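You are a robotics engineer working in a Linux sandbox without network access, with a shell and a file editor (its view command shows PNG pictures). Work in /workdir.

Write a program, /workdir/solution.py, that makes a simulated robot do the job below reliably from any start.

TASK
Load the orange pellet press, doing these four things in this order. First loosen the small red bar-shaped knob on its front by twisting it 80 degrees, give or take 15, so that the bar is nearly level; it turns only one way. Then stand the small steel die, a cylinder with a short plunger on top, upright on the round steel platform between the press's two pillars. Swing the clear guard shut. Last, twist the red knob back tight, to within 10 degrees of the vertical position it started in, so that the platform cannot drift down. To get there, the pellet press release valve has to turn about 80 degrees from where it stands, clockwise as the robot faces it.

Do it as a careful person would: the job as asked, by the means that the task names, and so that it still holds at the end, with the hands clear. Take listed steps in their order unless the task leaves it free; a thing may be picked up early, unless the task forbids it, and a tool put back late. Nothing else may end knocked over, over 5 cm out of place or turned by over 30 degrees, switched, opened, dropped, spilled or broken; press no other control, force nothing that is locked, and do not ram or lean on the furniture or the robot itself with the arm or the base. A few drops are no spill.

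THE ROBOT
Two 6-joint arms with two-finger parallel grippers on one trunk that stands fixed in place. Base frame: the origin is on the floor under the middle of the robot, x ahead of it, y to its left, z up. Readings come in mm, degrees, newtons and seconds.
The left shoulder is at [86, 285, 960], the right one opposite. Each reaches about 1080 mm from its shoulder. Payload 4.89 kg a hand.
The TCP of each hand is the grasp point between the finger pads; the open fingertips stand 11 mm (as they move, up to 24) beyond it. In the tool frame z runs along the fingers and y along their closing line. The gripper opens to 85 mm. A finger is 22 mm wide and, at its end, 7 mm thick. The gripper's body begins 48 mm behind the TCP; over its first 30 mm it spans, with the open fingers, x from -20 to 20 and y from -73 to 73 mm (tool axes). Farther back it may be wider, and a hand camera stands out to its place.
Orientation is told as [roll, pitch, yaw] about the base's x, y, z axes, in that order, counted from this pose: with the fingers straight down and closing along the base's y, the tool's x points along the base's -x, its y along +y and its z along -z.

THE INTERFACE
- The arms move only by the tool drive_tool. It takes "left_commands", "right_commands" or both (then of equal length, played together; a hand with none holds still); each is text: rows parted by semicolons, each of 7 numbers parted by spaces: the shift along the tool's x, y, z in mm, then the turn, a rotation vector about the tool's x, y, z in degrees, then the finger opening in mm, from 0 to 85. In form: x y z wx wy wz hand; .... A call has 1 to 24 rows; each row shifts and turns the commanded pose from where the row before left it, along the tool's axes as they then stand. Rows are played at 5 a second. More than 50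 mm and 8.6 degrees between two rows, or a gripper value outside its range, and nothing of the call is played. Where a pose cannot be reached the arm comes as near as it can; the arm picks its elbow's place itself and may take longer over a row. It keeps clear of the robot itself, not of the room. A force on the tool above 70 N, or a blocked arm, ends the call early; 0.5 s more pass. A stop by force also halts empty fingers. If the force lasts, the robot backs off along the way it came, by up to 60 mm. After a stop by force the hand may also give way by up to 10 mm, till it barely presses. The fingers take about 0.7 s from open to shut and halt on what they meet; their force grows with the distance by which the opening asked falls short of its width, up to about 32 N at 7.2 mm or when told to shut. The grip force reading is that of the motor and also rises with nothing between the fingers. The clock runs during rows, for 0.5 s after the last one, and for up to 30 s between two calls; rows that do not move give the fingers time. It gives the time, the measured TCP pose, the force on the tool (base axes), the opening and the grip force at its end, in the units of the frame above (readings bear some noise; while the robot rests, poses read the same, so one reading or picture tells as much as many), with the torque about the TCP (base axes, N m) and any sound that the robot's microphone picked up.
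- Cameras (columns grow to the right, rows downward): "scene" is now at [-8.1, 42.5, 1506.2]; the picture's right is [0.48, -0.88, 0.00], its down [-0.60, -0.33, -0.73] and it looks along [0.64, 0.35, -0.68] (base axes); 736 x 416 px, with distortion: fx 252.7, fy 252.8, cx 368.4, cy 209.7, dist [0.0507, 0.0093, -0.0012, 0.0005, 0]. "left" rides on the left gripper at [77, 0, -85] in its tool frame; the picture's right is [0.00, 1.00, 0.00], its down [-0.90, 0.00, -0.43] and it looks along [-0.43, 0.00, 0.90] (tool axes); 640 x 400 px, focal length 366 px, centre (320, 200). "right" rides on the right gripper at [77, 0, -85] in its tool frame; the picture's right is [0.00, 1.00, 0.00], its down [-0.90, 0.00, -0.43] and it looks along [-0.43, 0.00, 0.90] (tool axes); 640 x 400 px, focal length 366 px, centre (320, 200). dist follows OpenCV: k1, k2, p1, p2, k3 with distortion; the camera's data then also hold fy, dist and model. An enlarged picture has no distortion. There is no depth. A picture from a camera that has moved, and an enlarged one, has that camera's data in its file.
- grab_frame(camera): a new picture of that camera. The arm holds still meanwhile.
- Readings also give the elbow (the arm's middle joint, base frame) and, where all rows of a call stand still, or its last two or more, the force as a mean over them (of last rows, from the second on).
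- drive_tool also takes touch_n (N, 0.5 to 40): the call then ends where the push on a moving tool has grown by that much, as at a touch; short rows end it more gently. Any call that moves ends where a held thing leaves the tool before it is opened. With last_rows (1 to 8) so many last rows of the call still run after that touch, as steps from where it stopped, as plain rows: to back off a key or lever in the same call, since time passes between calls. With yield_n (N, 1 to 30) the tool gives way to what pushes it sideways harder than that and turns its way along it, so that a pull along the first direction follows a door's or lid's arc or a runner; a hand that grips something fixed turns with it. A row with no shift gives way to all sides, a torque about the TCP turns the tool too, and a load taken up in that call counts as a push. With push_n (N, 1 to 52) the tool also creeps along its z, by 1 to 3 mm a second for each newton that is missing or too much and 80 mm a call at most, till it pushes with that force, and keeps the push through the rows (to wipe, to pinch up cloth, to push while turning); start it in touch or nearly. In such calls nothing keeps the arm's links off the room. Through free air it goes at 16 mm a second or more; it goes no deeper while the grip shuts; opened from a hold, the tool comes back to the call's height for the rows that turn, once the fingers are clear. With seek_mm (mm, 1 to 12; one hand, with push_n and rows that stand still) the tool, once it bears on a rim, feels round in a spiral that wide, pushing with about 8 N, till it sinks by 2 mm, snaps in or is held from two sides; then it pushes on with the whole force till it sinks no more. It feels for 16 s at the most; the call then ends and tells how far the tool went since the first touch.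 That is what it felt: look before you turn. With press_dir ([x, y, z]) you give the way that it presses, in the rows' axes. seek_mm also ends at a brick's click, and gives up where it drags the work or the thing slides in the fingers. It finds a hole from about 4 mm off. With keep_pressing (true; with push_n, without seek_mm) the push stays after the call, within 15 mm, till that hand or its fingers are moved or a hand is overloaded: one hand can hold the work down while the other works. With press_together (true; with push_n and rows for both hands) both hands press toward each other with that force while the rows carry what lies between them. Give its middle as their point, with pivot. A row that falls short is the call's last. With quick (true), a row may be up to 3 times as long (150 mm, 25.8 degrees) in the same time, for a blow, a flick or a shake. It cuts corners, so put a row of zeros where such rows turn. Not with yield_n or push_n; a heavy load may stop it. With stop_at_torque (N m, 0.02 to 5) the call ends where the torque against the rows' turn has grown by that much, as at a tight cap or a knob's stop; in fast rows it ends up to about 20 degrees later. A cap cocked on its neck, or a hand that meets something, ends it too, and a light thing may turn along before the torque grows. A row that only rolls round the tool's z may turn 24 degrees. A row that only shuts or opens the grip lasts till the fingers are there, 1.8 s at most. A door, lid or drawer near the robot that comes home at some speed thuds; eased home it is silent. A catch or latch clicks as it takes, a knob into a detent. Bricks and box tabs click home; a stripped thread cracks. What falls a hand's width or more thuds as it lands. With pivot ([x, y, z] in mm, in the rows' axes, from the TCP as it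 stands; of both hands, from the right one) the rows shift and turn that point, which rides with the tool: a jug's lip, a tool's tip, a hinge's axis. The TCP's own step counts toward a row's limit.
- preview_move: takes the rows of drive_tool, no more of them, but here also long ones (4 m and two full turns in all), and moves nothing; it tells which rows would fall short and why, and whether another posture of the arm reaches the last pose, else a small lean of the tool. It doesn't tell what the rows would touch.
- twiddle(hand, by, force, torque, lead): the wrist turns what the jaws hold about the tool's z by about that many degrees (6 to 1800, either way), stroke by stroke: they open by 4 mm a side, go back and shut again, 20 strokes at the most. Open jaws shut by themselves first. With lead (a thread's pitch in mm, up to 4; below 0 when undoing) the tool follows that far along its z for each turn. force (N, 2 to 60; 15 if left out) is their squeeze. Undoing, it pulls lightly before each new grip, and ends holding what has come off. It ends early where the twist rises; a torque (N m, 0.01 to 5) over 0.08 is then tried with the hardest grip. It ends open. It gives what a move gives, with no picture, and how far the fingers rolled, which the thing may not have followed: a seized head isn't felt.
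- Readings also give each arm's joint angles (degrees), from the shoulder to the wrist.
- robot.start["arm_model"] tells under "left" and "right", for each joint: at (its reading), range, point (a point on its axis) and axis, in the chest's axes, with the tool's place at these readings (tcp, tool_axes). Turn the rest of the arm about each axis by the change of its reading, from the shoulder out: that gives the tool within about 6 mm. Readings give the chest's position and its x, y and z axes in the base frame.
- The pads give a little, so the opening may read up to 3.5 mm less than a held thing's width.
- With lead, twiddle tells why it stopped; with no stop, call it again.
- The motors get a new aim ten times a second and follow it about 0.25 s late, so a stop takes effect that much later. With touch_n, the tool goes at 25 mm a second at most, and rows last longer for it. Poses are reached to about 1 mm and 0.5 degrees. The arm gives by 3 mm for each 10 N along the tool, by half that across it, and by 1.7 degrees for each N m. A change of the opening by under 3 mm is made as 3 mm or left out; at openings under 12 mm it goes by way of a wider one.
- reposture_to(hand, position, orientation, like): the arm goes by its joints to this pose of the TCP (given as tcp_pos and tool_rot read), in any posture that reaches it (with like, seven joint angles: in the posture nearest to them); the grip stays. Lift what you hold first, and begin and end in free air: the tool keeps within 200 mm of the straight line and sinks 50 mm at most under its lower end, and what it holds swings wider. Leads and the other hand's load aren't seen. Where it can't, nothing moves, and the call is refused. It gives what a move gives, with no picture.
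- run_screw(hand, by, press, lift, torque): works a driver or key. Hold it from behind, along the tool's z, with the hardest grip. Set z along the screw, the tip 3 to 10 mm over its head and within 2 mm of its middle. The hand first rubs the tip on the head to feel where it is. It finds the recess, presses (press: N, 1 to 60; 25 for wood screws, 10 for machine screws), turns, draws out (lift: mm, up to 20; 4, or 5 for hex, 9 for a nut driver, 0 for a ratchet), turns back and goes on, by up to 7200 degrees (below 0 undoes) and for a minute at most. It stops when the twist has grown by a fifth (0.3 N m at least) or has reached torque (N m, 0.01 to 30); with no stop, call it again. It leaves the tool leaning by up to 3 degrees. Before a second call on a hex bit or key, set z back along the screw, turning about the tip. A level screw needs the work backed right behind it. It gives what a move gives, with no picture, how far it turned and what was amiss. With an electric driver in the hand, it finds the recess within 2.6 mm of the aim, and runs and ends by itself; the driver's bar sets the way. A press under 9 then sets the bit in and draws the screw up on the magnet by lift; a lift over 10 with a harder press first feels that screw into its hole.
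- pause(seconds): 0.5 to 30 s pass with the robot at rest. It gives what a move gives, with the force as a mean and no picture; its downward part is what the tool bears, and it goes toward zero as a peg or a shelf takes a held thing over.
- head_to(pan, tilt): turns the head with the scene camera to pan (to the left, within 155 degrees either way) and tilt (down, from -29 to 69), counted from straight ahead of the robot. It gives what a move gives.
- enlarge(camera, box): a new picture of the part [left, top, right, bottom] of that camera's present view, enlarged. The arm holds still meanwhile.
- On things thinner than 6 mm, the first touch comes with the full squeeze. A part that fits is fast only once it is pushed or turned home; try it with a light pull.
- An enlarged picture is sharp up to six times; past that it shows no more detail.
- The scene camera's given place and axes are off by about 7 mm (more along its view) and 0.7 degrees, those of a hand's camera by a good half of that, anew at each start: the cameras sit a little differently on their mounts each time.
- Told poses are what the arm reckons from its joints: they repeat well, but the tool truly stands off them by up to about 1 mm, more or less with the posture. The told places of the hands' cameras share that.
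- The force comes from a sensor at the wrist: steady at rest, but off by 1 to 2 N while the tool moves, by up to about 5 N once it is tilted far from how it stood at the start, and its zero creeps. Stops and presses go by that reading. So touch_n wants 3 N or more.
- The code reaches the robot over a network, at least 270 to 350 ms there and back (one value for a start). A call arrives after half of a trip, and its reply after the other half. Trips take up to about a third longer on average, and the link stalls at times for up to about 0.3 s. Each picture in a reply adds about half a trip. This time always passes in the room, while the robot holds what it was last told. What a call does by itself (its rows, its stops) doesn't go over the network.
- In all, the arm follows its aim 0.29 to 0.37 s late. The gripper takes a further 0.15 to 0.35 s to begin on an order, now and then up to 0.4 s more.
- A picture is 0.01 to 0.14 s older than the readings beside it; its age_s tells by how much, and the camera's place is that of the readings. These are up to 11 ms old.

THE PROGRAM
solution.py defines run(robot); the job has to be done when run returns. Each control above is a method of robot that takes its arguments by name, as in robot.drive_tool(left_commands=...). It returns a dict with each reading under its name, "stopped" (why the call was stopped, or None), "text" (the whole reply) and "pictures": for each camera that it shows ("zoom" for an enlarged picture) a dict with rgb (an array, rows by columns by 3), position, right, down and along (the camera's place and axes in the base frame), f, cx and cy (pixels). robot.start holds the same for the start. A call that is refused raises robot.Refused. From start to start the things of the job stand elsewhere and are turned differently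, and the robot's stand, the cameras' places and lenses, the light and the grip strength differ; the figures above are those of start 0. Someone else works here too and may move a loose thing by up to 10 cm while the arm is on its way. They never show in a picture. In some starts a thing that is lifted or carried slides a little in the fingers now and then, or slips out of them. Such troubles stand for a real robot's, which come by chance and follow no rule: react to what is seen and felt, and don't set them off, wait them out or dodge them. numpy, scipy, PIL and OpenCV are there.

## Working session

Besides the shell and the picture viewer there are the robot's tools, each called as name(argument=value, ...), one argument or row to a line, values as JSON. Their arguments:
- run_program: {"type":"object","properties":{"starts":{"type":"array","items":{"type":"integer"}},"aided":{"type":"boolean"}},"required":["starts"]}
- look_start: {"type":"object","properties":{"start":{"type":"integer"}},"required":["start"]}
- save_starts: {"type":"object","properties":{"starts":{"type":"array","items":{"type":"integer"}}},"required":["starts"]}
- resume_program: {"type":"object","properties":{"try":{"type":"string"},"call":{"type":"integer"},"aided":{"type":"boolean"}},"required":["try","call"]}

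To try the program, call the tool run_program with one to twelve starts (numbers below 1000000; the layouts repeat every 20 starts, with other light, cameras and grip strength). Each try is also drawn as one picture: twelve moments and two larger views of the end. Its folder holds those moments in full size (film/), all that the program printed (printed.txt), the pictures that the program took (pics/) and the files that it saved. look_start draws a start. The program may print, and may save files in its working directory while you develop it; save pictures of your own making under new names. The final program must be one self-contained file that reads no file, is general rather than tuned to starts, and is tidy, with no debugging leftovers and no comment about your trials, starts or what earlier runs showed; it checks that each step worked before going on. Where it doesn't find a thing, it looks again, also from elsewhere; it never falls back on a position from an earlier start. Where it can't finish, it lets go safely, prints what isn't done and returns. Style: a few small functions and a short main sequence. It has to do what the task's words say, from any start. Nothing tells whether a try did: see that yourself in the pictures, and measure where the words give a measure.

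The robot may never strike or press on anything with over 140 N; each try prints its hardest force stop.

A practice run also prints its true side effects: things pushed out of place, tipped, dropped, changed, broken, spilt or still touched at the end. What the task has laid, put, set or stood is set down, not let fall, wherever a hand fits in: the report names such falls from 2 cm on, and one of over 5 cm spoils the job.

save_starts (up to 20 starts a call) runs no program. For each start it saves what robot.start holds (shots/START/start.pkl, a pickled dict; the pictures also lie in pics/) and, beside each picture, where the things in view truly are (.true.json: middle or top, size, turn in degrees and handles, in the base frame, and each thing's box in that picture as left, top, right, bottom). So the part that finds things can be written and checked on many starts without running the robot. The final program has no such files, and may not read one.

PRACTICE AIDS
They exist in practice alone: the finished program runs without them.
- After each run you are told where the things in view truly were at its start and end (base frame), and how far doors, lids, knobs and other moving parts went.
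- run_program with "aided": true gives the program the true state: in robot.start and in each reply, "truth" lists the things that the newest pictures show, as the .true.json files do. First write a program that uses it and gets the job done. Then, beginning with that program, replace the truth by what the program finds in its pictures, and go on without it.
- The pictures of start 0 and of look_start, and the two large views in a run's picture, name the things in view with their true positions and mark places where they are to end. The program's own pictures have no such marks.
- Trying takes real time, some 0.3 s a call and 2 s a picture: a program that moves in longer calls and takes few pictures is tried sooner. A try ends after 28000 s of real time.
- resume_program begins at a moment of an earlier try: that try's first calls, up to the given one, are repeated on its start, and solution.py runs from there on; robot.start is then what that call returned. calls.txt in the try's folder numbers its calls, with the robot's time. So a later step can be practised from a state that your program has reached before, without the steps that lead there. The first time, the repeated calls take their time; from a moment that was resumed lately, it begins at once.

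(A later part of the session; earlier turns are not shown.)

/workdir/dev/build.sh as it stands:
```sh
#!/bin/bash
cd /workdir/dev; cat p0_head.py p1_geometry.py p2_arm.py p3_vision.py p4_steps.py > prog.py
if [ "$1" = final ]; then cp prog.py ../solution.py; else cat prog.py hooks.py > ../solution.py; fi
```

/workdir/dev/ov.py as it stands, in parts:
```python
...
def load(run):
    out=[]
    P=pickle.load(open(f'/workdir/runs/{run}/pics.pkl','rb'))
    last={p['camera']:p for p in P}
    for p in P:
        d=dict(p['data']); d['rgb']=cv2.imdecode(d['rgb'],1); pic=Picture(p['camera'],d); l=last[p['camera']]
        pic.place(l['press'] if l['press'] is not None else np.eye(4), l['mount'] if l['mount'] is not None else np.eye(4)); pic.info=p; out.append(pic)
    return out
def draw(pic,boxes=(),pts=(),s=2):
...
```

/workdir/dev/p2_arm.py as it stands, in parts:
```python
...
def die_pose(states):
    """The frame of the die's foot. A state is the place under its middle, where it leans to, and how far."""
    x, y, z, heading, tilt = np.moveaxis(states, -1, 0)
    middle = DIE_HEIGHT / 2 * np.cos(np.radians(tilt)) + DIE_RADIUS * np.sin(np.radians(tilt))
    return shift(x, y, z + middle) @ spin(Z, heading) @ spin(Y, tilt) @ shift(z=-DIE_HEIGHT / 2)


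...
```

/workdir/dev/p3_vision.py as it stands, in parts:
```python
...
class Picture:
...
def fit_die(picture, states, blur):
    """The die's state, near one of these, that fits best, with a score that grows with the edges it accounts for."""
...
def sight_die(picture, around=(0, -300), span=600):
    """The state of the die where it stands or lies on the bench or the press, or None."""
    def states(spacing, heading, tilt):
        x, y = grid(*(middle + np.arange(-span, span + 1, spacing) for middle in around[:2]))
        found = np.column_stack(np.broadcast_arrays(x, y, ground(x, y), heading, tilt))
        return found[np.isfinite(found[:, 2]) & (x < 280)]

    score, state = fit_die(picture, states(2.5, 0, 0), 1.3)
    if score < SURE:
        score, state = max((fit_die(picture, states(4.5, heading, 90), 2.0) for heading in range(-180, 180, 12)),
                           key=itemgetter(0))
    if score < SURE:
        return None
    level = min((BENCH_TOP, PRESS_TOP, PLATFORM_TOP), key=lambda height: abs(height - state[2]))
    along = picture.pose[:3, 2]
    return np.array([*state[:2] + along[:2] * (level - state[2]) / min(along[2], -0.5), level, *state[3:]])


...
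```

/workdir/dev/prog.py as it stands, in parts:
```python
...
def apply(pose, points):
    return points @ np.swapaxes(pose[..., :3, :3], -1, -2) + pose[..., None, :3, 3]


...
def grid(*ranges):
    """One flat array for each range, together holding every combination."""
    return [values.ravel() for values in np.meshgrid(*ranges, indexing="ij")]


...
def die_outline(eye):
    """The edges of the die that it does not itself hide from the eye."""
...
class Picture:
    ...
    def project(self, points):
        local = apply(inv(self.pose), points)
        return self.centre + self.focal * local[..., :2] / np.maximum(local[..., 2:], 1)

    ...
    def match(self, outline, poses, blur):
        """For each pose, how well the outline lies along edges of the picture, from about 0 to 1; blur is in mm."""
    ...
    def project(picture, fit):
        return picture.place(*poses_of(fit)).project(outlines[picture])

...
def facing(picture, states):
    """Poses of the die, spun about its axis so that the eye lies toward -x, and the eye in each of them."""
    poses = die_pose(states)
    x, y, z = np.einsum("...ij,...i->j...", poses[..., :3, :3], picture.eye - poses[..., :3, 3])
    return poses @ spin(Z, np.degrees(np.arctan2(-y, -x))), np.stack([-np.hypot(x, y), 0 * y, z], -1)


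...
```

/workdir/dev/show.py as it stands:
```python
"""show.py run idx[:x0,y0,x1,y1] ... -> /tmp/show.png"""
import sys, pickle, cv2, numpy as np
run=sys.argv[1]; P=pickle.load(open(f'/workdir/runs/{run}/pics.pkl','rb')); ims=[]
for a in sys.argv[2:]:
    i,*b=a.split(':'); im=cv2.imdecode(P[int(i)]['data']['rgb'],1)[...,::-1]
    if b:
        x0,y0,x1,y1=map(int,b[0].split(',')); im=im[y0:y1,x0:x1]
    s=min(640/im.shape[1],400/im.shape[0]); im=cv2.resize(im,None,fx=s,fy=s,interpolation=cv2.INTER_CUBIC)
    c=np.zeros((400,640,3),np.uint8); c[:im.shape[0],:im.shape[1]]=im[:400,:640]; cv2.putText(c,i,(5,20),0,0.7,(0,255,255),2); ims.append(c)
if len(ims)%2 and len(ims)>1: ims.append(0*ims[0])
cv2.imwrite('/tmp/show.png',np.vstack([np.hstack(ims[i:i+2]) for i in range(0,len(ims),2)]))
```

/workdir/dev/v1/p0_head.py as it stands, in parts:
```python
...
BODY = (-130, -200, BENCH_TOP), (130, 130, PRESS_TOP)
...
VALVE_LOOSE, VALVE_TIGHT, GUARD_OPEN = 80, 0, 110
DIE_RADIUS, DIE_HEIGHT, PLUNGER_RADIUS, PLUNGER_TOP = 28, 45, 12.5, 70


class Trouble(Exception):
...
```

```bash
cd /workdir/dev; grep -v " rep \|route" ../runs/022_start210/log.txt | cut -c1-200 | sed -n 14,95p
```

```text
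  > sight_die [-213.2 -102.7  850.    26.2   90. ] cpu 7.4 score last 0.25 top 0.59
  > plan_carry (array([-213.2, -102.7,  850. ,   26.2,   90. ]), 'left', 1, (8, 180), 26, array([ -88, -155,  970,    0,    0]), 43) cpu 8.0
222.8 l x3  [-415.4  159.8 1339. ] F [-0.7 -2.9  1.9] T [0.03, 0.2, 0.48] w 80.0 0.1  
233.3 pic#7 left 
  > sight_die [-214.1 -100.4  850.    26.5   90. ] cpu 2.5 score last 0.23 top 0.59
237.7 l x2  [-198.   -91.7  935.3] F [ 0.7 -0.4 -0.6] T [0.04, 0.13, 0.01] w 79.6 0.1  
240.8 l x11 {'touch_n': 6} [-204.4  -96.7  881. ] F [ 0.1 -0.1 -0.1] T [0.01, 0.06, 0.01] w 79.6 0.1  
240.8 pic#8 left 
  > sight_die None cpu 2.7 score last 0.13 top 0.27
246.2 l x3  [-204.3  -96.9  881.1] F [ 0.9 -0.4 -0.2] T [0.02, 0.05, 0.06] w 54.8 26.4  
252.0 l x24  [-232.7 -102.1 1023.3] F [ 0.5 -0.6 -8.4] T [0.08, 0.1, 0.06] w 54.8 26.8  
257.2 l x21  [ -90.2 -155.  1036.1] F [-0.7 -2.5 -7.2] T [-0.05, 0.29, 0.39] w 54.8 26.5  
257.2 pic#9 left 
  > held_die [ -87.4 -154.3 1003. ] cpu 0.2 score last 0.44 top 0.44
259.8 l x4  [ -90.5 -156.  1012. ] F [-0.3 -2.4 -6.7] T [-0.09, 0.34, 0.42] w 54.8 26.0  
263.4 l x22 {'touch_n': 4} [ -90.9 -155.6 1002.2] F [-1.1 -2.5 -5.1] T [-0.06, 0.31, 0.41] w 54.8 26.2 stopped in row 14 (left hand): the force on the tool changed by as much as  
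265.4 l x3  [ -90.8 -155.5 1002.2] F [-0.2 -2.5  2.3] T [-0.05, 0.28, 0.42] w 80.4 0.1  
267.4 l x5  [-171.3 -181.6 1014.9] F [-0.4 -2.4  2.6] T [-0.06, 0.33, 0.4] w 80.4 0.1  
267.4 pic#10 left 
  > sight_die [ -85.7 -152.5  970.    -0.     0. ] cpu 0.2 score last 0.49 top 0.49
  > plan_carry (array([ -85.7, -152.5,  970. ,   -0. ,    0. ]), 'left', -1, (16, 0), -18, array([  0,   0, 998,   0,   0]), 12) cpu 6.0
287.5 pic#11 left 
  > sight_die [ -86.9 -156.6  970.     0.     0. ] cpu 0.3 score last 0.73 top 0.73
289.6 l x2  [-141.  -138.9 1021. ] F [-0.7 -3.3  1.4] T [0.19, 0.09, 0.57] w 80.4 0.0  
293.0 l x12 {'touch_n': 6} [ -90.7 -155.1 1005.5] F [-0.7 -3.2  1.6] T [0.2, 0.13, 0.57] w 80.4 0.0  
293.0 pic#12 left 
  > sight_die [ -87.5 -156.5  970.    -0.     0. ] cpu 0.2 score last 0.66 top 0.66
296.3 l x3  [ -90.6 -155.  1005.6] F [ 0.9 -1.3  1.5] T [0.35, -0.12, 0.63] w 54.0 26.8  
301.7 l x14  [ -90.4   -0.1 1050.5] F [-0.4 -2.9  2.3] T [0.12, 0.25, 0.49] w 0.0 17.2 stopped in row 14 (left hand): the held thing left the tool; the commanded  
304.1 l x3  [ -90.5   -0.1 1050.2] F [-0.3 -3.2  2.1] T [0.13, 0.23, 0.53] w 80.8 0.1  
306.1 l x5  [-172.3    0.2 1073.5] F [-0.  -2.5  2.4] T [0.11, 0.29, 0.45] w 80.8 0.2  
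306.1 pic#13 left 
  > sight_die None cpu 2.6 score last 0.20 top 0.42
315.8 pic#14 scene 
  > sight_die [   9.  -180.3  970.   -89.3   90. ] cpu 7.8 score last 0.25 top 0.43
  > plan_carry (array([   9. , -180.3,  970. ,  -89.3,   90. ]), 'right', 1, (72, 0), -89, array([-220, -260,  850,    0,    0]), 38) cpu 9.5
  > choose (0.24, 'right', -1, [0.84, 0.31, -0.45], array([  39.2,   24. ,   52.3,  -41.6, -107.1,    8.8])) cpu 0.0
338.3 pic#15 right 
  > choose (0.2, 'right', -1, [0.97, 0.17, -0.15], array([  49. ,   25.5,   77.6,    2.1, -128.5,    6.8])) cpu 0.0
343.3 pic#16 right 
  > choose (0.13, 'right', -1, [0.84, 0.35, -0.41], array([  46.6,   22.9,   63.3,  -30.1, -111.5,  -53.8])) cpu 0.0
348.6 pic#17 right 
  > fit_press (True, 'right', [901.35, 197.97, -0.32], array([0.8, 3.1, 4.1])) cpu 0.4 score last 0.69 top 0.77
351.1 r x3  [-383.2  -70.3 1188.2] F [1.2 0.9 0.5] T [-0.09, 0.21, -0.05] w 80.0 0.0  
366.1 pic#18 right 
  > sight_die [-126.3 -102.8  970.  -150.1   90. ] cpu 2.4 score last 0.29 top 0.58
  > plan_carry (array([-126.3, -102.8,  970. , -150.1,   90. ]), 'left', 1, (56, 0), -150, array([-126.3, -102.8,  970. ,   -0. ,    0. ]), 36) cpu 8.0
399.6 pic#19 left 
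  > sight_die None cpu 2.5 score last 0.15 top 0.40
415.4 pic#20 scene 
  > sight_die None cpu 7.7 score last 0.25 top 0.43
425.1 pic#21 scene 
  > sight_die [244.2 201.7 850.  -72.2  90. ] cpu 7.3 score last 0.23 top 0.42
  ! plan_carry TROUBLE no grip takes the die any nearer to the platform
441.3 pic#22 scene 
  > sight_die None cpu 7.9 score last 0.25 top 0.42
451.4 pic#23 scene 
  > sight_die None cpu 7.5 score last 0.20 top 0.43
461.2 pic#24 scene 
  > sight_die None cpu 5.8 score last 0.30 top 0.42
  > choose (0.05, 'right', -1, [0.83, -0.0, -0.55], array([  16.3,   -0.7,   89.4,  -36. , -103.8,    9.3])) cpu 0.0
471.7 pic#25 right 
  > sight_die None cpu 7.8 score last 0.19 top 0.37
  > choose (0.07, 'right', -1, [0.83, -0.0, -0.55], array([  12.1,   32.8,   55.5,  -35.9, -100.3,    6.9])) cpu 0.0
484.2 pic#26 right 
  > sight_die None cpu 5.3 score last 0.16 top 0.38
  > choose (0.09, 'left', -1, [0.83, -0.0, -0.55], array([  31.5,   10.9,   95.2,  -21.6, -115.8,   18.7])) cpu 0.0
499.9 pic#27 left 
  > sight_die None cpu 4.3 score last 0.17 top 0.40
  > choose (0.08, 'left', -1, [1.0, -0.0, -0.06], array([  23.9,  -17.7,  122.7,   11.1, -113.9,    1.6])) cpu 0.0
509.9 pic#28 left 
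  > sight_die [ 162.5  -29.4  850.  -177.6   90. ] cpu 7.8 score last 0.37 top 0.53
  ! plan_carry TROUBLE no grip takes the die any nearer to the platform
531.7 pic#29 scene 
  > sight_die None cpu 8.0 score last 0.26 top 0.44
541.7 pic#30 scene 
  > sight_die None cpu 7.7 score last 0.24 top 0.43
551.7 pic#31 scene 
  > sight_die None cpu 5.8 score last 0.26 top 0.39
  > choose (0.06, 'right', -1, [0.83, -0.0, -0.55], array([  16.3,   -0.7,   89.4,  -36. , -103.8,    9.3])) cpu 0.0
562.2 pic#32 right 
  > sight_die None cpu 7.8 score last 0.28 top 0.37
```

View /workdir/runs/022_start210/film.png

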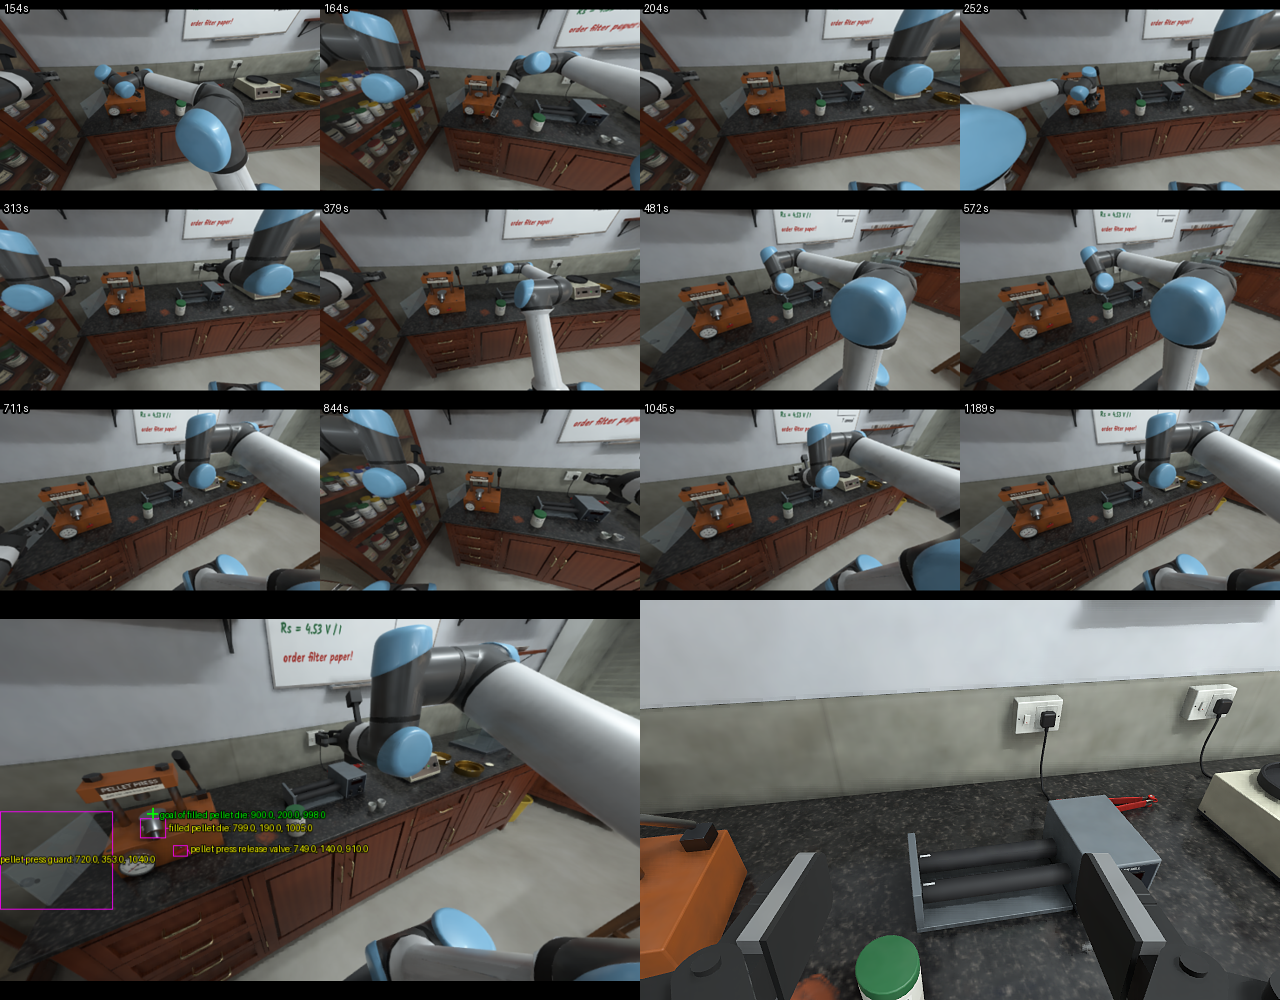

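```bash
cd /workdir/dev; python show.py 022_start210 13 21 28 18; grep -n "" ../runs/022_start210/calls.txt | sed -n 115,135p | cut -c1-200
```

```text
115:115 224.5 s reposture_to
116:116 226.2 s reposture_to
117:117 228.1 s reposture_to
118:118 229.8 s reposture_to
119:119 231.6 s reposture_to
120:120 233.3 s reposture_to
121:121 233.7 s grab_frame
122:122 237.7 s drive_tool
123:123 240.8 s drive_tool
124:124 241.2 s grab_frame
125:125 246.2 s drive_tool
126:126 252.0 s drive_tool
127:127 257.2 s drive_tool
128:128 257.6 s grab_frame
129:129 259.8 s drive_tool
130:130 263.4 s drive_tool
131:131 265.4 s drive_tool
132:132 267.4 s drive_tool
133:133 267.7 s grab_frame
134:134 276.2 s reposture_to
135:135 278.1 s reposture_to
```

View /tmp/show.png

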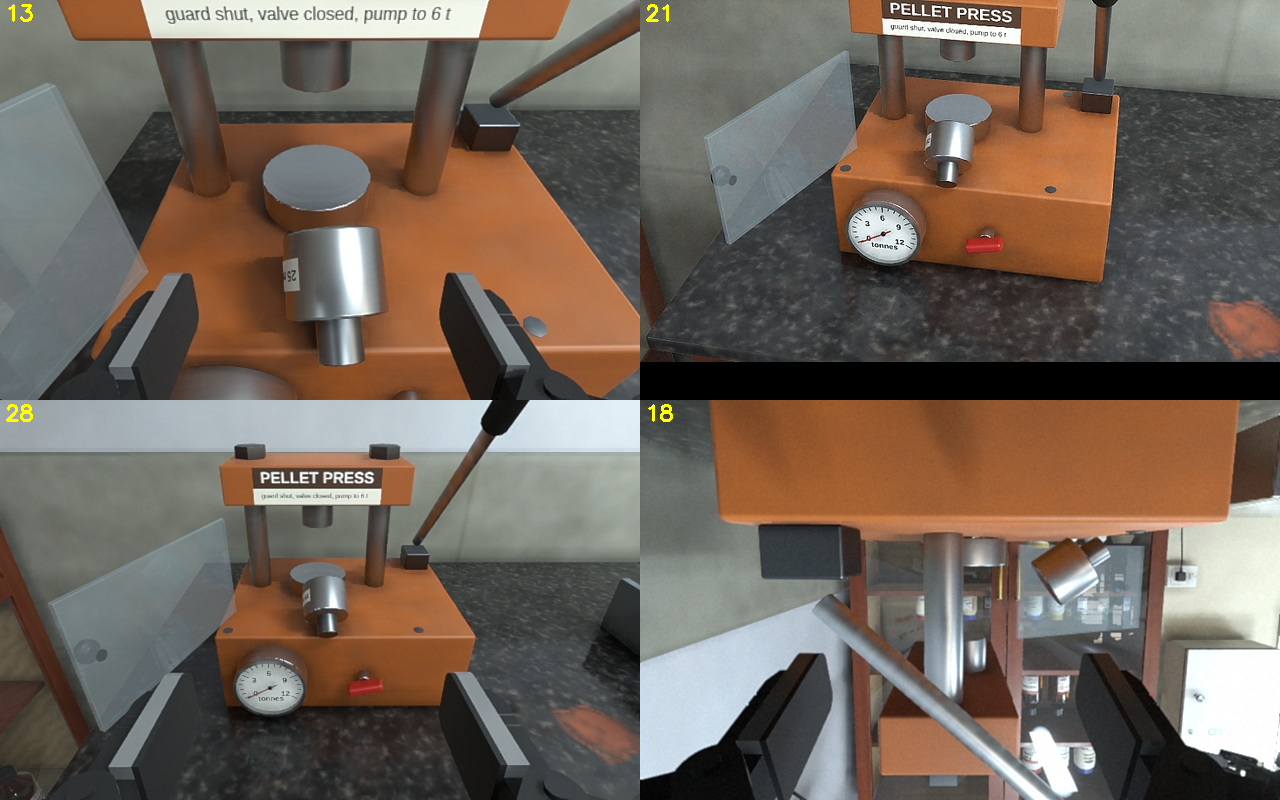

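```bash
cd /workdir/dev; python - <<'E'
s=open('p3_vision.py').read()
old="""        return found[np.isfinite(found[:, 2]) & (x < 280)]
"""
new="""        in_the_open = (x < 0) | (np.hypot(x, y) < 45) | (x < 280) & (y < BODY[0][1])
        return found[np.isfinite(found[:, 2]) & in_the_open]
"""
assert old in s
s=s.replace(old,new)
old="""        score, state = max((fit_die(picture, states(4.5, heading, 90), 2.0) for heading in range(-180, 180, 12)),
                           key=itemgetter(0))
"""
new="""        score, state = max((fit_die(picture, states(4.5, heading, tilt), 2.0)
                            for heading in range(-180, 180, 12) for tilt in FALLEN_TILTS), key=itemgetter(0))
"""
assert old in s
s=s.replace(old,new)
open('p3_vision.py','w').write(s)
s=open('p0_head.py').read()
s=s.replace("""PLUNGER_TOP = 28, 45, 12.5, 70
""","""PLUNGER_TOP = 28, 45, 12.5, 70
FALLEN_TILTS = 90, 122                  # a fallen die rests on its side, or on its rim and its plunger
""")
open('p0_head.py','w').write(s)
s=open('p2_arm.py').read()
old="DIE_HEIGHT / 2 * np.cos(np.radians(tilt))"
assert old in s
s=s.replace(old,"DIE_HEIGHT / 2 * np.abs(np.cos(np.radians(tilt)))")
open('p2_arm.py','w').write(s)
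E
./build.sh; export OMP_NUM_THREADS=1; sed -i 's/P\[:26\]/P[:30]/' t_die.py; (timeout 550 python t_die.py ../runs/022* > /tmp/a.txt &  timeout 550 python t_die.py ../runs/018_start210 ../runs/020* > /tmp/b.txt; wait); cat /tmp/a.txt /tmp/b.txt; cat t_lie.py
```

```text
022_start210 2s [-213, -103, 850, 26, 90] 0.33 lying 0.54 11s; 6s [-213, -103, 850, 26, 90] 0.31 lying 0.54 11s; 7l [-214, -100, 850, 26, 90] 0.27 lying 0.58 4s; 8l None 0.20 lying 0.34 4s; 9H [0, 0, 0] 0.00; 10l [-84, -152] 0.48; 11l [-87, -157] 0.77; 12l [-87, -157] 0.69; 13l [-23, 132, 970, -90, 122] 0.35 lying 0.51 4s; 14s None 0.31 lying 0.44 11s; 18r [-125, -106, 970, -150, 90] 0.26 lying 0.52 3s; 19l [-104, -7, 970, -172, 122] 0.23 lying 0.53 3s; 20s None 0.31 lying 0.44 11s; 21s [-105, -9, 970, -173, 122] 0.29 lying 0.50 9s; 22s [-94, -532, 850, -2, 122] 0.31 lying 0.46 11s; 23s [-105, -9, 970, -173, 122] 0.32 lying 0.51 9s; 24s None 0.27 lying 0.45 9s; 25r None 0.25 lying 0.40 11s; 26r None 0.13 lying 0.43 7s; 27l None 0.30 lying 0.42 6s; 28l [-105, -9, 970, -174, 122] 0.27 lying 0.48 10s; 29s None 0.29 lying 0.44 11s
018_start210 2s [61, -434] 0.76; 7s [61, -434] 0.75; 11r [64, -432] 0.85; 12r [64, -431] 0.61; 13r [28, -347] 0.79; 14r [28, -347] 0.85; 15r [28, -347] 0.60; 16r [-211, -101, 850, 29, 90] 0.26 lying 0.61 4s; 17s [-213, -104, 850, 27, 90] 0.31 lying 0.53 11s; 18s [-213, -102, 850, 26, 90] 0.17 lying 0.51 10s; 19s [-90, -528, 850, -9, 122] 0.25 lying 0.46 10s; 20r None 0.26 lying 0.41 11s; 21r None 0.16 lying 0.44 7s; 22l [-211, -102, 850, 27, 90] 0.26 lying 0.54 6s; 23l [-210, -102, 850, 28, 90] 0.26 lying 0.50 10s; 24l [-212, -101, 850, 26, 90] 0.26 lying 0.60 5s
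020_start210 2s [-213, -103, 850, 26, 90] 0.33 lying 0.54 10s; 6s [-213, -103, 850, 26, 90] 0.31 lying 0.54 11s; 10r [-210, -102, 850, 25, 90] 0.18 lying 0.52 4s; 11r [-209, -102, 850, 28, 90] 0.15 lying 0.52 4s; 12H [0, 0, 0] 0.19; 13r [-217, -272, 850, 129, 90] 0.28 lying 0.55 4s; 14r [-218, -272, 850, 129, 90] 0.25 lying 0.73 5s; 15r [-217, -274, 850, -50, 90] 0.24 lying 0.52 6s; 16r [-218, -271, 850, 129, 90] 0.26 lying 0.72 5s; 17r [-218, -271, 850, 129, 90] 0.23 lying 0.72 5s; 18r [-217, -273, 850, 129, 90] 0.16 lying 0.56 5s; 19r [-218, -272, 850, 130, 90] 0.20 lying 0.69 5s; 20r [-216, -272, 850, 129, 90] 0.28 lying 0.55 4s; 21r [-218, -271, 850, 130, 90] 0.26 lying 0.75 4s; 22r [-216, -272, 850, 129, 90] 0.23 lying 0.58 4s; 23r [-218, -272, 850, 129, 90] 0.26 lying 0.75 4s; 24r [-216, -272, 850, 129, 90] 0.27 lying 0.60 4s; 25r [-218, -272, 850, 129, 90] 0.27 lying 0.73 4s; 26r [-217, -272, 850, 128, 90] 0.24 lying 0.56 4s; 27r [-218, -271, 850, 130, 90] 0.27 lying 0.72 4s; 28r [-216, -272, 850, 129, 90] 0.23 lying 0.59 4s; 29r [-218, -271, 850, 130, 90] 0.24 lying 0.72 5s
from fake import *
def valid(d):
    b=apply(die_pose(d),np.array([[0,0,10],[0,0,35],[0,0,60.]])); b=np.column_stack([b,[29,29,15]])
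    return gaps_to_solids(b,[FIXTURES[k] for k in('body','mill','gauge','valve')]+[post(-200,-500,850,970,42)]).min()>0 and d[0]>-290
for i in map(int,sys.argv[1:]):
    c,d0=make(i); rng=np.random.default_rng(i); bad=[]; good=[]; n=0; t=time.time()
    for h in SIDE: setq(c,h,REST)
    while n<8:
        d=np.array([rng.uniform(-280,-20),rng.uniform(-330,0),850,rng.uniform(-180,180),90])
        if not valid(d): continue
        n+=1; note_die(c,d)
        try: r=plan_carry(c,d); k=np.abs(GRIPS-r.grip).sum((1,2)).argmin(); good.append((int(DIPS[k]),int(ROLLS[k]),int(r.target[2]),len(r.way)))
        except Trouble: bad.append((d[[0,1,3]].round().tolist(),round(min(grips_at(c,d,h,f)[...,0].min() for h in SIDE for f in (1,-1)))))
    print(i,len(bad),bad,'good',good,round(time.time()-t),flush=True)
```

```bash
cd /workdir/dev; export OMP_NUM_THREADS=1; cat > t8.py <<'E'
from ov import *
P=load('022_start210'); ims=[]
true=np.array([-104.,-8.5,970,-173,122])
for k in (13,14,18,19,21,28):
    p=P[k]
    cand=true+np.column_stack(grid(range(-6,7,2),range(-6,7,2),[0],range(-9,10,3),[0]))
    sc,st=fit_die(p,cand,1.3); 
    if st is None: print(k,None); continue
    pose,eye=facing(p,st); o=die_outline(eye)
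    print(k,round(sc,2),st,o.shape[1],[round(float(p.match(o,pose[None],b)[0]),2) for b in (0.5,1,2)], 'coarse', round(float(fit_die(p,np.array([[-104,-8.5,970,-168,122]])+np.column_stack(grid([-2,2.5],[-2,2.5],[0],[0],[0])),2.0)[0]),2))
    pts=apply(pose,o[0]); s=4; im=draw(p,pts=pts,s=s); c=(p.project(pts).mean(0)*s).astype(int); r=int(np.ptp(p.project(pts),axis=0).max()*s*0.8)
    im=cv2.copyMakeBorder(im,r,r,r,r,0)[c[1]:c[1]+2*r,c[0]:c[0]+2*r]; ims.append(cv2.resize(im,(420,420)))
while len(ims)<6: ims.append(0*ims[0])
cv2.imwrite('/tmp/show.png',np.vstack([np.hstack(ims[:3]),np.hstack(ims[3:])]))
E
python t8.py
```

```text
13 0.57 [-100.2   -9.7  967.6 -175.3  122. ] 61 [0.58, 0.61, 0.55] coarse 0.54
14 0.34 [-105.4  -10.3  969.4 -174.   122. ] 80 [0.29, 0.32, 0.35] coarse 0.33
18 0.55 [-103.4    0.9  969.8 -175.8  122. ] 70 [0.55, 0.55, 0.53] coarse 0.54
19 0.48 [ -99.1   -4.7  967.7 -176.3  122. ] 78 [0.42, 0.45, 0.49] coarse 0.56
21 0.5 [-102.2   -8.7  968.4 -173.8  122. ] 80 [0.46, 0.46, 0.47] coarse 0.51
28 0.48 [-102.6   -9.2  969.  -174.8  122. ] 78 [0.45, 0.45, 0.45] coarse 0.48
```

View /tmp/show.png

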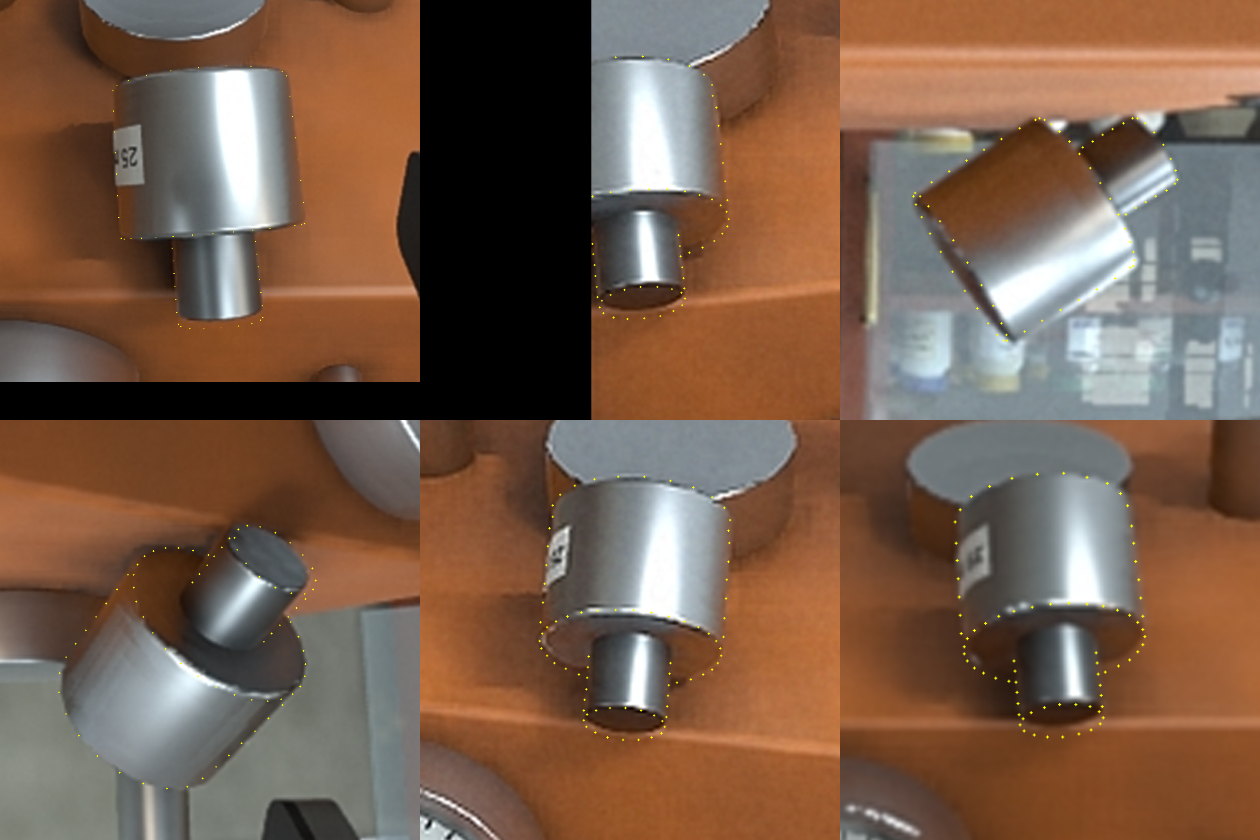

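```bash
cd /workdir/dev; export OMP_NUM_THREADS=1; cat > t9.py <<'E'
from ov import *
import prog
cases=[('022_start210',(13,18,19,21,23,28),[-102,-8,970,-175,122]),('022_start210',(2,6,7),[-213,-102,850,26,90]),('020_start210',(13,14,16,17,19,21),[-218,-271,850,129,90]),
('022_start210',(10,11,12),[-87,-156,970,0,0]),('018_start210',(2,7,11,12),[63,-433,850,0,0]),('018_start210',(13,14,15),[28,-347,850,0,0])]
L={r:load(r) for r in {c[0] for c in cases}}
def sc(run,ks,true):
    true=np.array(true,float); out=[]
    for k in ks:
        cand=true+np.column_stack(grid(range(-8,9,2),range(-8,9,2),[0],range(-6,7,3) if true[4] else [0],[0]))
        out.append(fit_die(L[run][k],cand,1.3)[0])
    return np.mean(out).round(3)
for top in (66,67,68,68.6,69.3,70):
    prog.PLUNGER_TOP=top
    print(top,[sc(*c) for c in cases],[sc(cases[0][0],cases[0][1],cases[0][2][:4]+[t]) for t in (120,124,126)],flush=True)
prog.PLUNGER_TOP=68.6
for r in (11.5,12,12.5,13):
    prog.PLUNGER_RADIUS=r; print('r',r,[sc(*c) for c in cases])
prog.PLUNGER_RADIUS=12.5
for h in (44,45,46):
    prog.DIE_HEIGHT=h; print('h',h,[sc(*c) for c in cases])
E
python t9.py
```

```text
66 [np.float64(0.494), np.float64(0.53), np.float64(0.644), np.float64(0.584), np.float64(0.65), np.float64(0.702)] [np.float64(0.457), np.float64(0.549), np.float64(0.522)]
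67 [np.float64(0.529), np.float64(0.544), np.float64(0.648), np.float64(0.618), np.float64(0.695), np.float64(0.717)] [np.float64(0.479), np.float64(0.57), np.float64(0.579)]
68 [np.float64(0.544), np.float64(0.51), np.float64(0.67), np.float64(0.65), np.float64(0.707), np.float64(0.733)] [np.float64(0.488), np.float64(0.59), np.float64(0.626)]
68.6 [np.float64(0.54), np.float64(0.522), np.float64(0.68), np.float64(0.668), np.float64(0.717), np.float64(0.74)] [np.float64(0.492), np.float64(0.592), np.float64(0.632)]
69.3 [np.float64(0.531), np.float64(0.516), np.float64(0.679), np.float64(0.663), np.float64(0.731), np.float64(0.745)] [np.float64(0.48), np.float64(0.605), np.float64(0.621)]
70 [np.float64(0.51), np.float64(0.508), np.float64(0.686), np.float64(0.649), np.float64(0.741), np.float64(0.745)] [np.float64(0.464), np.float64(0.581), np.float64(0.596)]
r 11.5 [np.float64(0.555), np.float64(0.545), np.float64(0.675), np.float64(0.603), np.float64(0.689), np.float64(0.686)]
r 12 [np.float64(0.555), np.float64(0.56), np.float64(0.696), np.float64(0.638), np.float64(0.692), np.float64(0.708)]
r 12.5 [np.float64(0.54), np.float64(0.522), np.float64(0.68), np.float64(0.668), np.float64(0.717), np.float64(0.74)]
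r 13 [np.float64(0.515), np.float64(0.527), np.float64(0.665), np.float64(0.668), np.float64(0.729), np.float64(0.75)]
h 44 [np.float64(0.533), np.float64(0.503), np.float64(0.667), np.float64(0.662), np.float64(0.739), np.float64(0.749)]
h 45 [np.float64(0.54), np.float64(0.522), np.float64(0.68), np.float64(0.668), np.float64(0.717), np.float64(0.74)]
h 46 [np.float64(0.532), np.float64(0.566), np.float64(0.666), np.float64(0.634), np.float64(0.698), np.float64(0.726)]
```

```bash
cd /workdir/dev; sed -i 's/PLUNGER_TOP = 28, 45, 12.5, 70/PLUNGER_TOP = 28, 45, 12.5, 69/; s/FALLEN_TILTS = 90, 122 /FALLEN_TILTS = 90, 125 /' p0_head.py; ./build.sh; export OMP_NUM_THREADS=1; (timeout 550 python t_die.py ../runs/022* ../runs/018_start225 > /tmp/a.txt &  timeout 550 python t_die.py ../runs/018_start210 ../runs/021* > /tmp/b.txt; wait); cat /tmp/a.txt /tmp/b.txt; cat dry.py
```

```text
022_start210 2s [-213, -103, 850, 26, 90] 0.32 lying 0.56 11s; 6s [-213, -104, 850, 26, 90] 0.31 lying 0.58 11s; 7l [-214, -100, 850, 27, 90] 0.29 lying 0.59 4s; 8l None 0.21 lying 0.34 3s; 9H [0, 0, 0] 0.00; 10l [-87, -153] 0.51; 11l [-86, -157] 0.78; 12l [-87, -157] 0.72; 13l [-102, -10, 970, -175, 125] 0.35 lying 0.58 3s; 14s [-94, -532, 850, -5, 125] 0.31 lying 0.50 10s; 18r [-125, -107, 970, -150, 90] 0.26 lying 0.52 2s; 19l [-103, -7, 970, -176, 125] 0.23 lying 0.69 3s; 20s [-94, -532, 850, -6, 125] 0.32 lying 0.51 10s; 21s [-103, -9, 970, -174, 125] 0.30 lying 0.65 8s; 22s [-94, -532, 850, -5, 125] 0.32 lying 0.50 11s; 23s [-103, -9, 970, -173, 125] 0.33 lying 0.64 9s; 24s [-94, -527, 850, -4, 125] 0.24 lying 0.50 9s; 25r None 0.25 lying 0.40 11s; 26r None 0.13 lying 0.32 7s; 27l None 0.25 lying 0.42 6s; 28l [-103, -9, 970, -174, 125] 0.28 lying 0.58 10s; 29s [-104, -9, 970, -174, 125]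 0.31 lying 0.51 11s
018_start225 2s [97, -276] 0.68; 7s [97, -276] 0.69; 11r [99, -273] 0.74; 12r [99, -273] 0.68; 13H [2, 0, -9] 0.66; 14r [-89, 10] 0.60; 15l [-87, 9] 0.66; 16l [-87, 9] 0.79; 17l [-87, 10] 0.67; 18l [-86, 10] 0.65; 19l [-86, 9] 0.80; 20H [3, 0, -1] 0.69; 21H [3, 0, -1] 0.61; 22l [-3, 0] 0.59
018_start210 2s [62, -434] 0.74; 7s [62, -434] 0.73; 11r [64, -432] 0.83; 12r [64, -431] 0.60; 13r [28, -347] 0.78; 14r [28, -347] 0.84; 15r [28, -347] 0.60; 16r [-210, -100, 850, 27, 90] 0.25 lying 0.60 4s; 17s [-213, -104, 850, 27, 90] 0.33 lying 0.56 11s; 18s [-213, -102, 850, 26, 90] 0.18 lying 0.51 9s; 19s [-94, -530, 850, -5, 125] 0.22 lying 0.48 9s; 20r None 0.25 lying 0.41 11s; 21r None 0.16 lying 0.40 6s; 22l [-211, -102, 850, 27, 90] 0.31 lying 0.54 6s; 23l [-209, -102, 850, 26, 90] 0.26 lying 0.53 9s; 24l [-211, -101, 850, 27, 90] 0.26 lying 0.61 5s
021_start210 2s [-212, -103, 850, 27, 90] 0.31 lying 0.56 11s; 6s [-212, -102, 850, 28, 90] 0.31 lying 0.56 10s; 7l [-214, -100, 850, 27, 90] 0.32 lying 0.63 3s; 8l None 0.18 lying 0.29 3s; 9l None 0.26 lying 0.43 4s; 10l None 0.30 lying 0.44 3s; 11l None 0.20 lying 0.27 3s; 12l [-212, -103, 850, 27, 90] 0.30 lying 0.47 4s; 13l [-212, -103, 850, 27, 90] 0.29 lying 0.48 4s; 14l None 0.16 lying 0.33 3s; 15l [-214, -100, 850, 27, 90] 0.25 lying 0.61 4s; 16l [-214, -100, 850, 27, 90] 0.28 lying 0.62 3s; 17l None 0.23 lying 0.34 3s; 18l None 0.32 lying 0.44 3s; 19s [-212, -102, 850, 27, 90] 0.31 lying 0.57 11s; 20l [-213, -100, 850, 27, 90] 0.29 lying 0.62 3s; 21l None 0.16 lying 0.36 3s; 22l [-214, -100, 850, 27, 90] 0.27 lying 0.64 4s; 23l [-212, -103, 850, 26, 90] 0.28 lying 0.46 4s; 24l None 0.19 lying 0.32 3s; 25l None 0.28 lying 0.40 4s; 26l None 0.29 lying 0.42 3s; 27l None 0.21 lying 0.29 3s; 28l [-212, -103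, 850, 26, 90] 0.27 lying 0.45 4s; 29l None 0.30 lying 0.44 4s
"""kinematic dry run of the whole program: perfect execution, stubbed vision, random moves and slips"""
from fake import *
import io, contextlib, os
LIE=float(os.environ.get('LIE',.3)); SLIP=float(os.environ.get('SLIP',.3))
def state_of(T):
    tilt=np.degrees(np.arccos(np.clip(T[2,2],-1,1))); head=np.degrees(np.arctan2(T[1,2],T[0,2])) if tilt>2 else 0; tilt=0 if tilt<2 else 90 if tilt>88 else tilt
    return np.r_[T[:3,3]-die_pose(np.array([0,0,0,head,tilt]))[:3,3],head,tilt]
def reframe(T,d): return state_of(T@die_pose(d))
def dry(i, seed, P=None, verbose=False, slip=SLIP, d=None):
    rng=np.random.default_rng(seed); c,d0=make(i,P); P=c.press['left']; c.things={}; c.press=dict.fromkeys(c.press,np.eye(4))
    W=dict(die=np.r_[d0 if d is None else d,0,0].astype(float),held=None,valve=0.,guard=110.,moved=rng.random()<.5,worst=(0,''),hops=0,notes=[],slips=0)
    c.rng=np.random.default_rng(seed)
    def audit(h,qs,what):
        t=Cell(c.robot); t.now=c.now; t.press=dict.fromkeys(c.press,P); t.things={**FIXTURES,'jar':post(-200,-500,850,970,42)}
        if what!='twist_valve': pass
        else: t.things.pop('valve')
        if what!='push_guard': t.things['guard']=box((-25,-226,975),(3,0,1105),guard_pose(W['guard']))
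        if W['held'] is None and what not in('move_die','pick_up','withdraw'): t.things['die']=post(*W['die'][:3],W['die'][2]+70,28)
        r=t.risk(h,qs,c.opening[h] or (56 if W['held'] is not None else 0),other_arm=c.joints(OTHER[h]),skip=['guard'] if what=='withdraw' and not c.opening[h] else []); k=r.argmax()
        if r[k]>W['worst'][0]: W['worst']=(round(float(r[k]),1),what,why(t,h,qs[k],c.opening[h] or 56,()) if r[k]>100 else '')
    def setj(h,q):
        setq(c,h,q); T=link_poses(h,q)[-1]@FINGERS_DOWN; c.now[h+'_tcp_pos']=T[:3,3]; c.now[h+'_tool_rot']=Rotation.from_matrix(T[:3,:3]).as_euler('xyz',degrees=True)
        if W['held'] is not None and W['held'][0]==h: W['die']=state_of(inv(P)@link_poses(h,q)[-1]@W['held'][1])
    def rep(h,q,splits=2):
        audit(h,np.linspace(c.joints(h),q,8),'travel'); setj(h,q); W['hops']+=1
    def valid(d): return gaps_to_solids(np.array([[d[0],d[1],900,28.]]),[FIXTURES['body'],FIXTURES['mill'],post(-200,-500,850,970,42)])[0]>10 and d[0]>-280
    def drive(h,poses,step=45.,turn=8.,still=0,**o):
        import inspect; what=[f.function for f in inspect.stack()[1:4] if f.function not in('move','grip')][0]
        if what=='touch_down':
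            dz=W['die'][2]-(998 if norm(W['die'][:2])<66 else 970 if ground(*W['die'][:2])==970 else 850); poses=[shift(z=-dz)@c.tool(h)]
        cut=rng.integers(len(poses)) if len(poses)>6 and W['held'] is not None and rng.random()<slip and W['slips']<2 else -1
        for k,T in enumerate(poses):
            here=c.tool(h); ch=inv(here)@T; rv=Rotation.from_matrix(ch[:3,:3]).as_rotvec(degrees=True)
            mid=np.array([here@rigid(ch[:3,3]*t,rv*t) for t in np.linspace(0,1,5)]); q=solve_joints(h,np.sign(c.joints(h)[4]),c.press[h]@mid)
            if not np.isfinite(q).all() or (q<JOINT_LOW-3).any() or (q>JOINT_HIGH+3).any() or np.abs(np.diff(q,axis=0)).max()>40: raise Trouble(f'fell short in {what}')
            audit(h,q,what); setj(h,q[-1])
            if k>=cut>=0:
                d=W['die']+[*rng.normal(0,8,2),0,0,0]; g=ground(*d[:2])
                if g==850 and valid(d): W['held']=None; W['die']=np.array([*d[:2],850,*((rng.uniform(-180,180),90) if d[4]>40 or rng.random()<LIE else (0,0))]); W['slips']+=1; c.now[h+'_grip_width']=0; return 'slip'
        if not len(poses):
            T=inv(P)@link_poses(h,c.joints(h))[-1]; c.now[h+'_grip_width']=c.opening[h]
            if c.opening[h]==0 and what=='pick_up': W['held']=(h,inv(T)@die_pose(W['die'])); c.now[h+'_grip_width']=55
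            elif c.opening[h]==0 and what=='twist_valve': c.now[h+'_grip_width']=12
            elif W['held'] is not None: W['held']=None; W['die'][2]=round(W['die'][2])
        if what=='push_guard' and len(poses): W['guard']=0
        return 'touch' if what=='touch_down' else None
    c.reposture=rep; c.drive=drive; c.call=lambda *a,**k:None
    class Pic:
        def __init__(s,cam): s.camera=cam
    prog.take=lambda cell,cam,part=None:Pic(cam); prog.head_view=lambda *a:Pic('scene')
    def fit(cell,pics,*a):
        cam=pics[0].camera; e=(7,7,.6) if cam=='scene' else (1.2,1.2,.1); p=P@shift(*rng.normal(0,e[:2]))@spin(Z,rng.normal(0,e[2]))
        cell.press[cam]=p; cell.mount[cam]=np.eye(4)
        for h in set(SIDE)-set(cell.mount): cell.press[h]=p
        return True
    prog.fit_press=fit; prog.spot_press=lambda cell:fit(cell,[Pic('scene')])
    prog.note_jar=lambda cell,p:cell.things.update(jar=post(*rng.normal((-200,-500),3),850,970,45))
    def sd(p,around=None,span=0):
        if p.camera!='scene' and W['moved']:
            W['moved']=False
            for _ in range(50):
                a=rng.uniform(0,6.3); d=W['die']+rng.uniform(30,100)*np.array([np.cos(a),np.sin(a),0,0,0])
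                if valid(d) and (i%20!=5 or d[0]<100): W['die']=d; break
        r=reframe(inv(c.press[p.camera])@P,W['die']) if p.camera!='scene' else W['die']+[*rng.normal(0,2,2),0,0,0]; r[2]=round(r[2]); return r
    prog.sight_die=sd; prog.held_die=lambda cell,h,*a:reframe(inv(c.press[h])@P,W['die'])[:3]
    tv=dry.tv
    def tw(cell,a,b): W['valve']=b-2*np.sign(b-a); return tv(cell,a,b)
    prog.twist_valve=tw; prog.read_valve=lambda p:W['valve']; prog.read_angle=lambda *a:W['guard']
    prog.Cell=lambda r:c; out=io.StringIO(); t=time.time()
    with contextlib.redirect_stdout(out): prog.run(None)
    msg=[l for l in out.getvalue().strip().split('\n') if 'slip' not in l]
    return msg[-1]=='The press is loaded.' and len(msg)==1 and W['worst'][0]<103, f"{i}/{seed} {' / '.join(m[:70] for m in dict.fromkeys(msg))} die {W['die']} worst {W['worst']} hops {W['hops']} slips {W['slips']} {time.time()-t:.0f}s"
dry.tv=prog.twist_valve
if __name__=='__main__':
    s0,s1=map(int,sys.argv[1].split(':')); n=0
    for seed in range(s0,s1):
        for i in map(int,sys.argv[2:]):
            ok,m=dry(i,seed*1000+i); n+=1
            if not ok or s1-s0==1: print('OK ' if ok else 'BAD',m,flush=True)
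    print('done',n)
```

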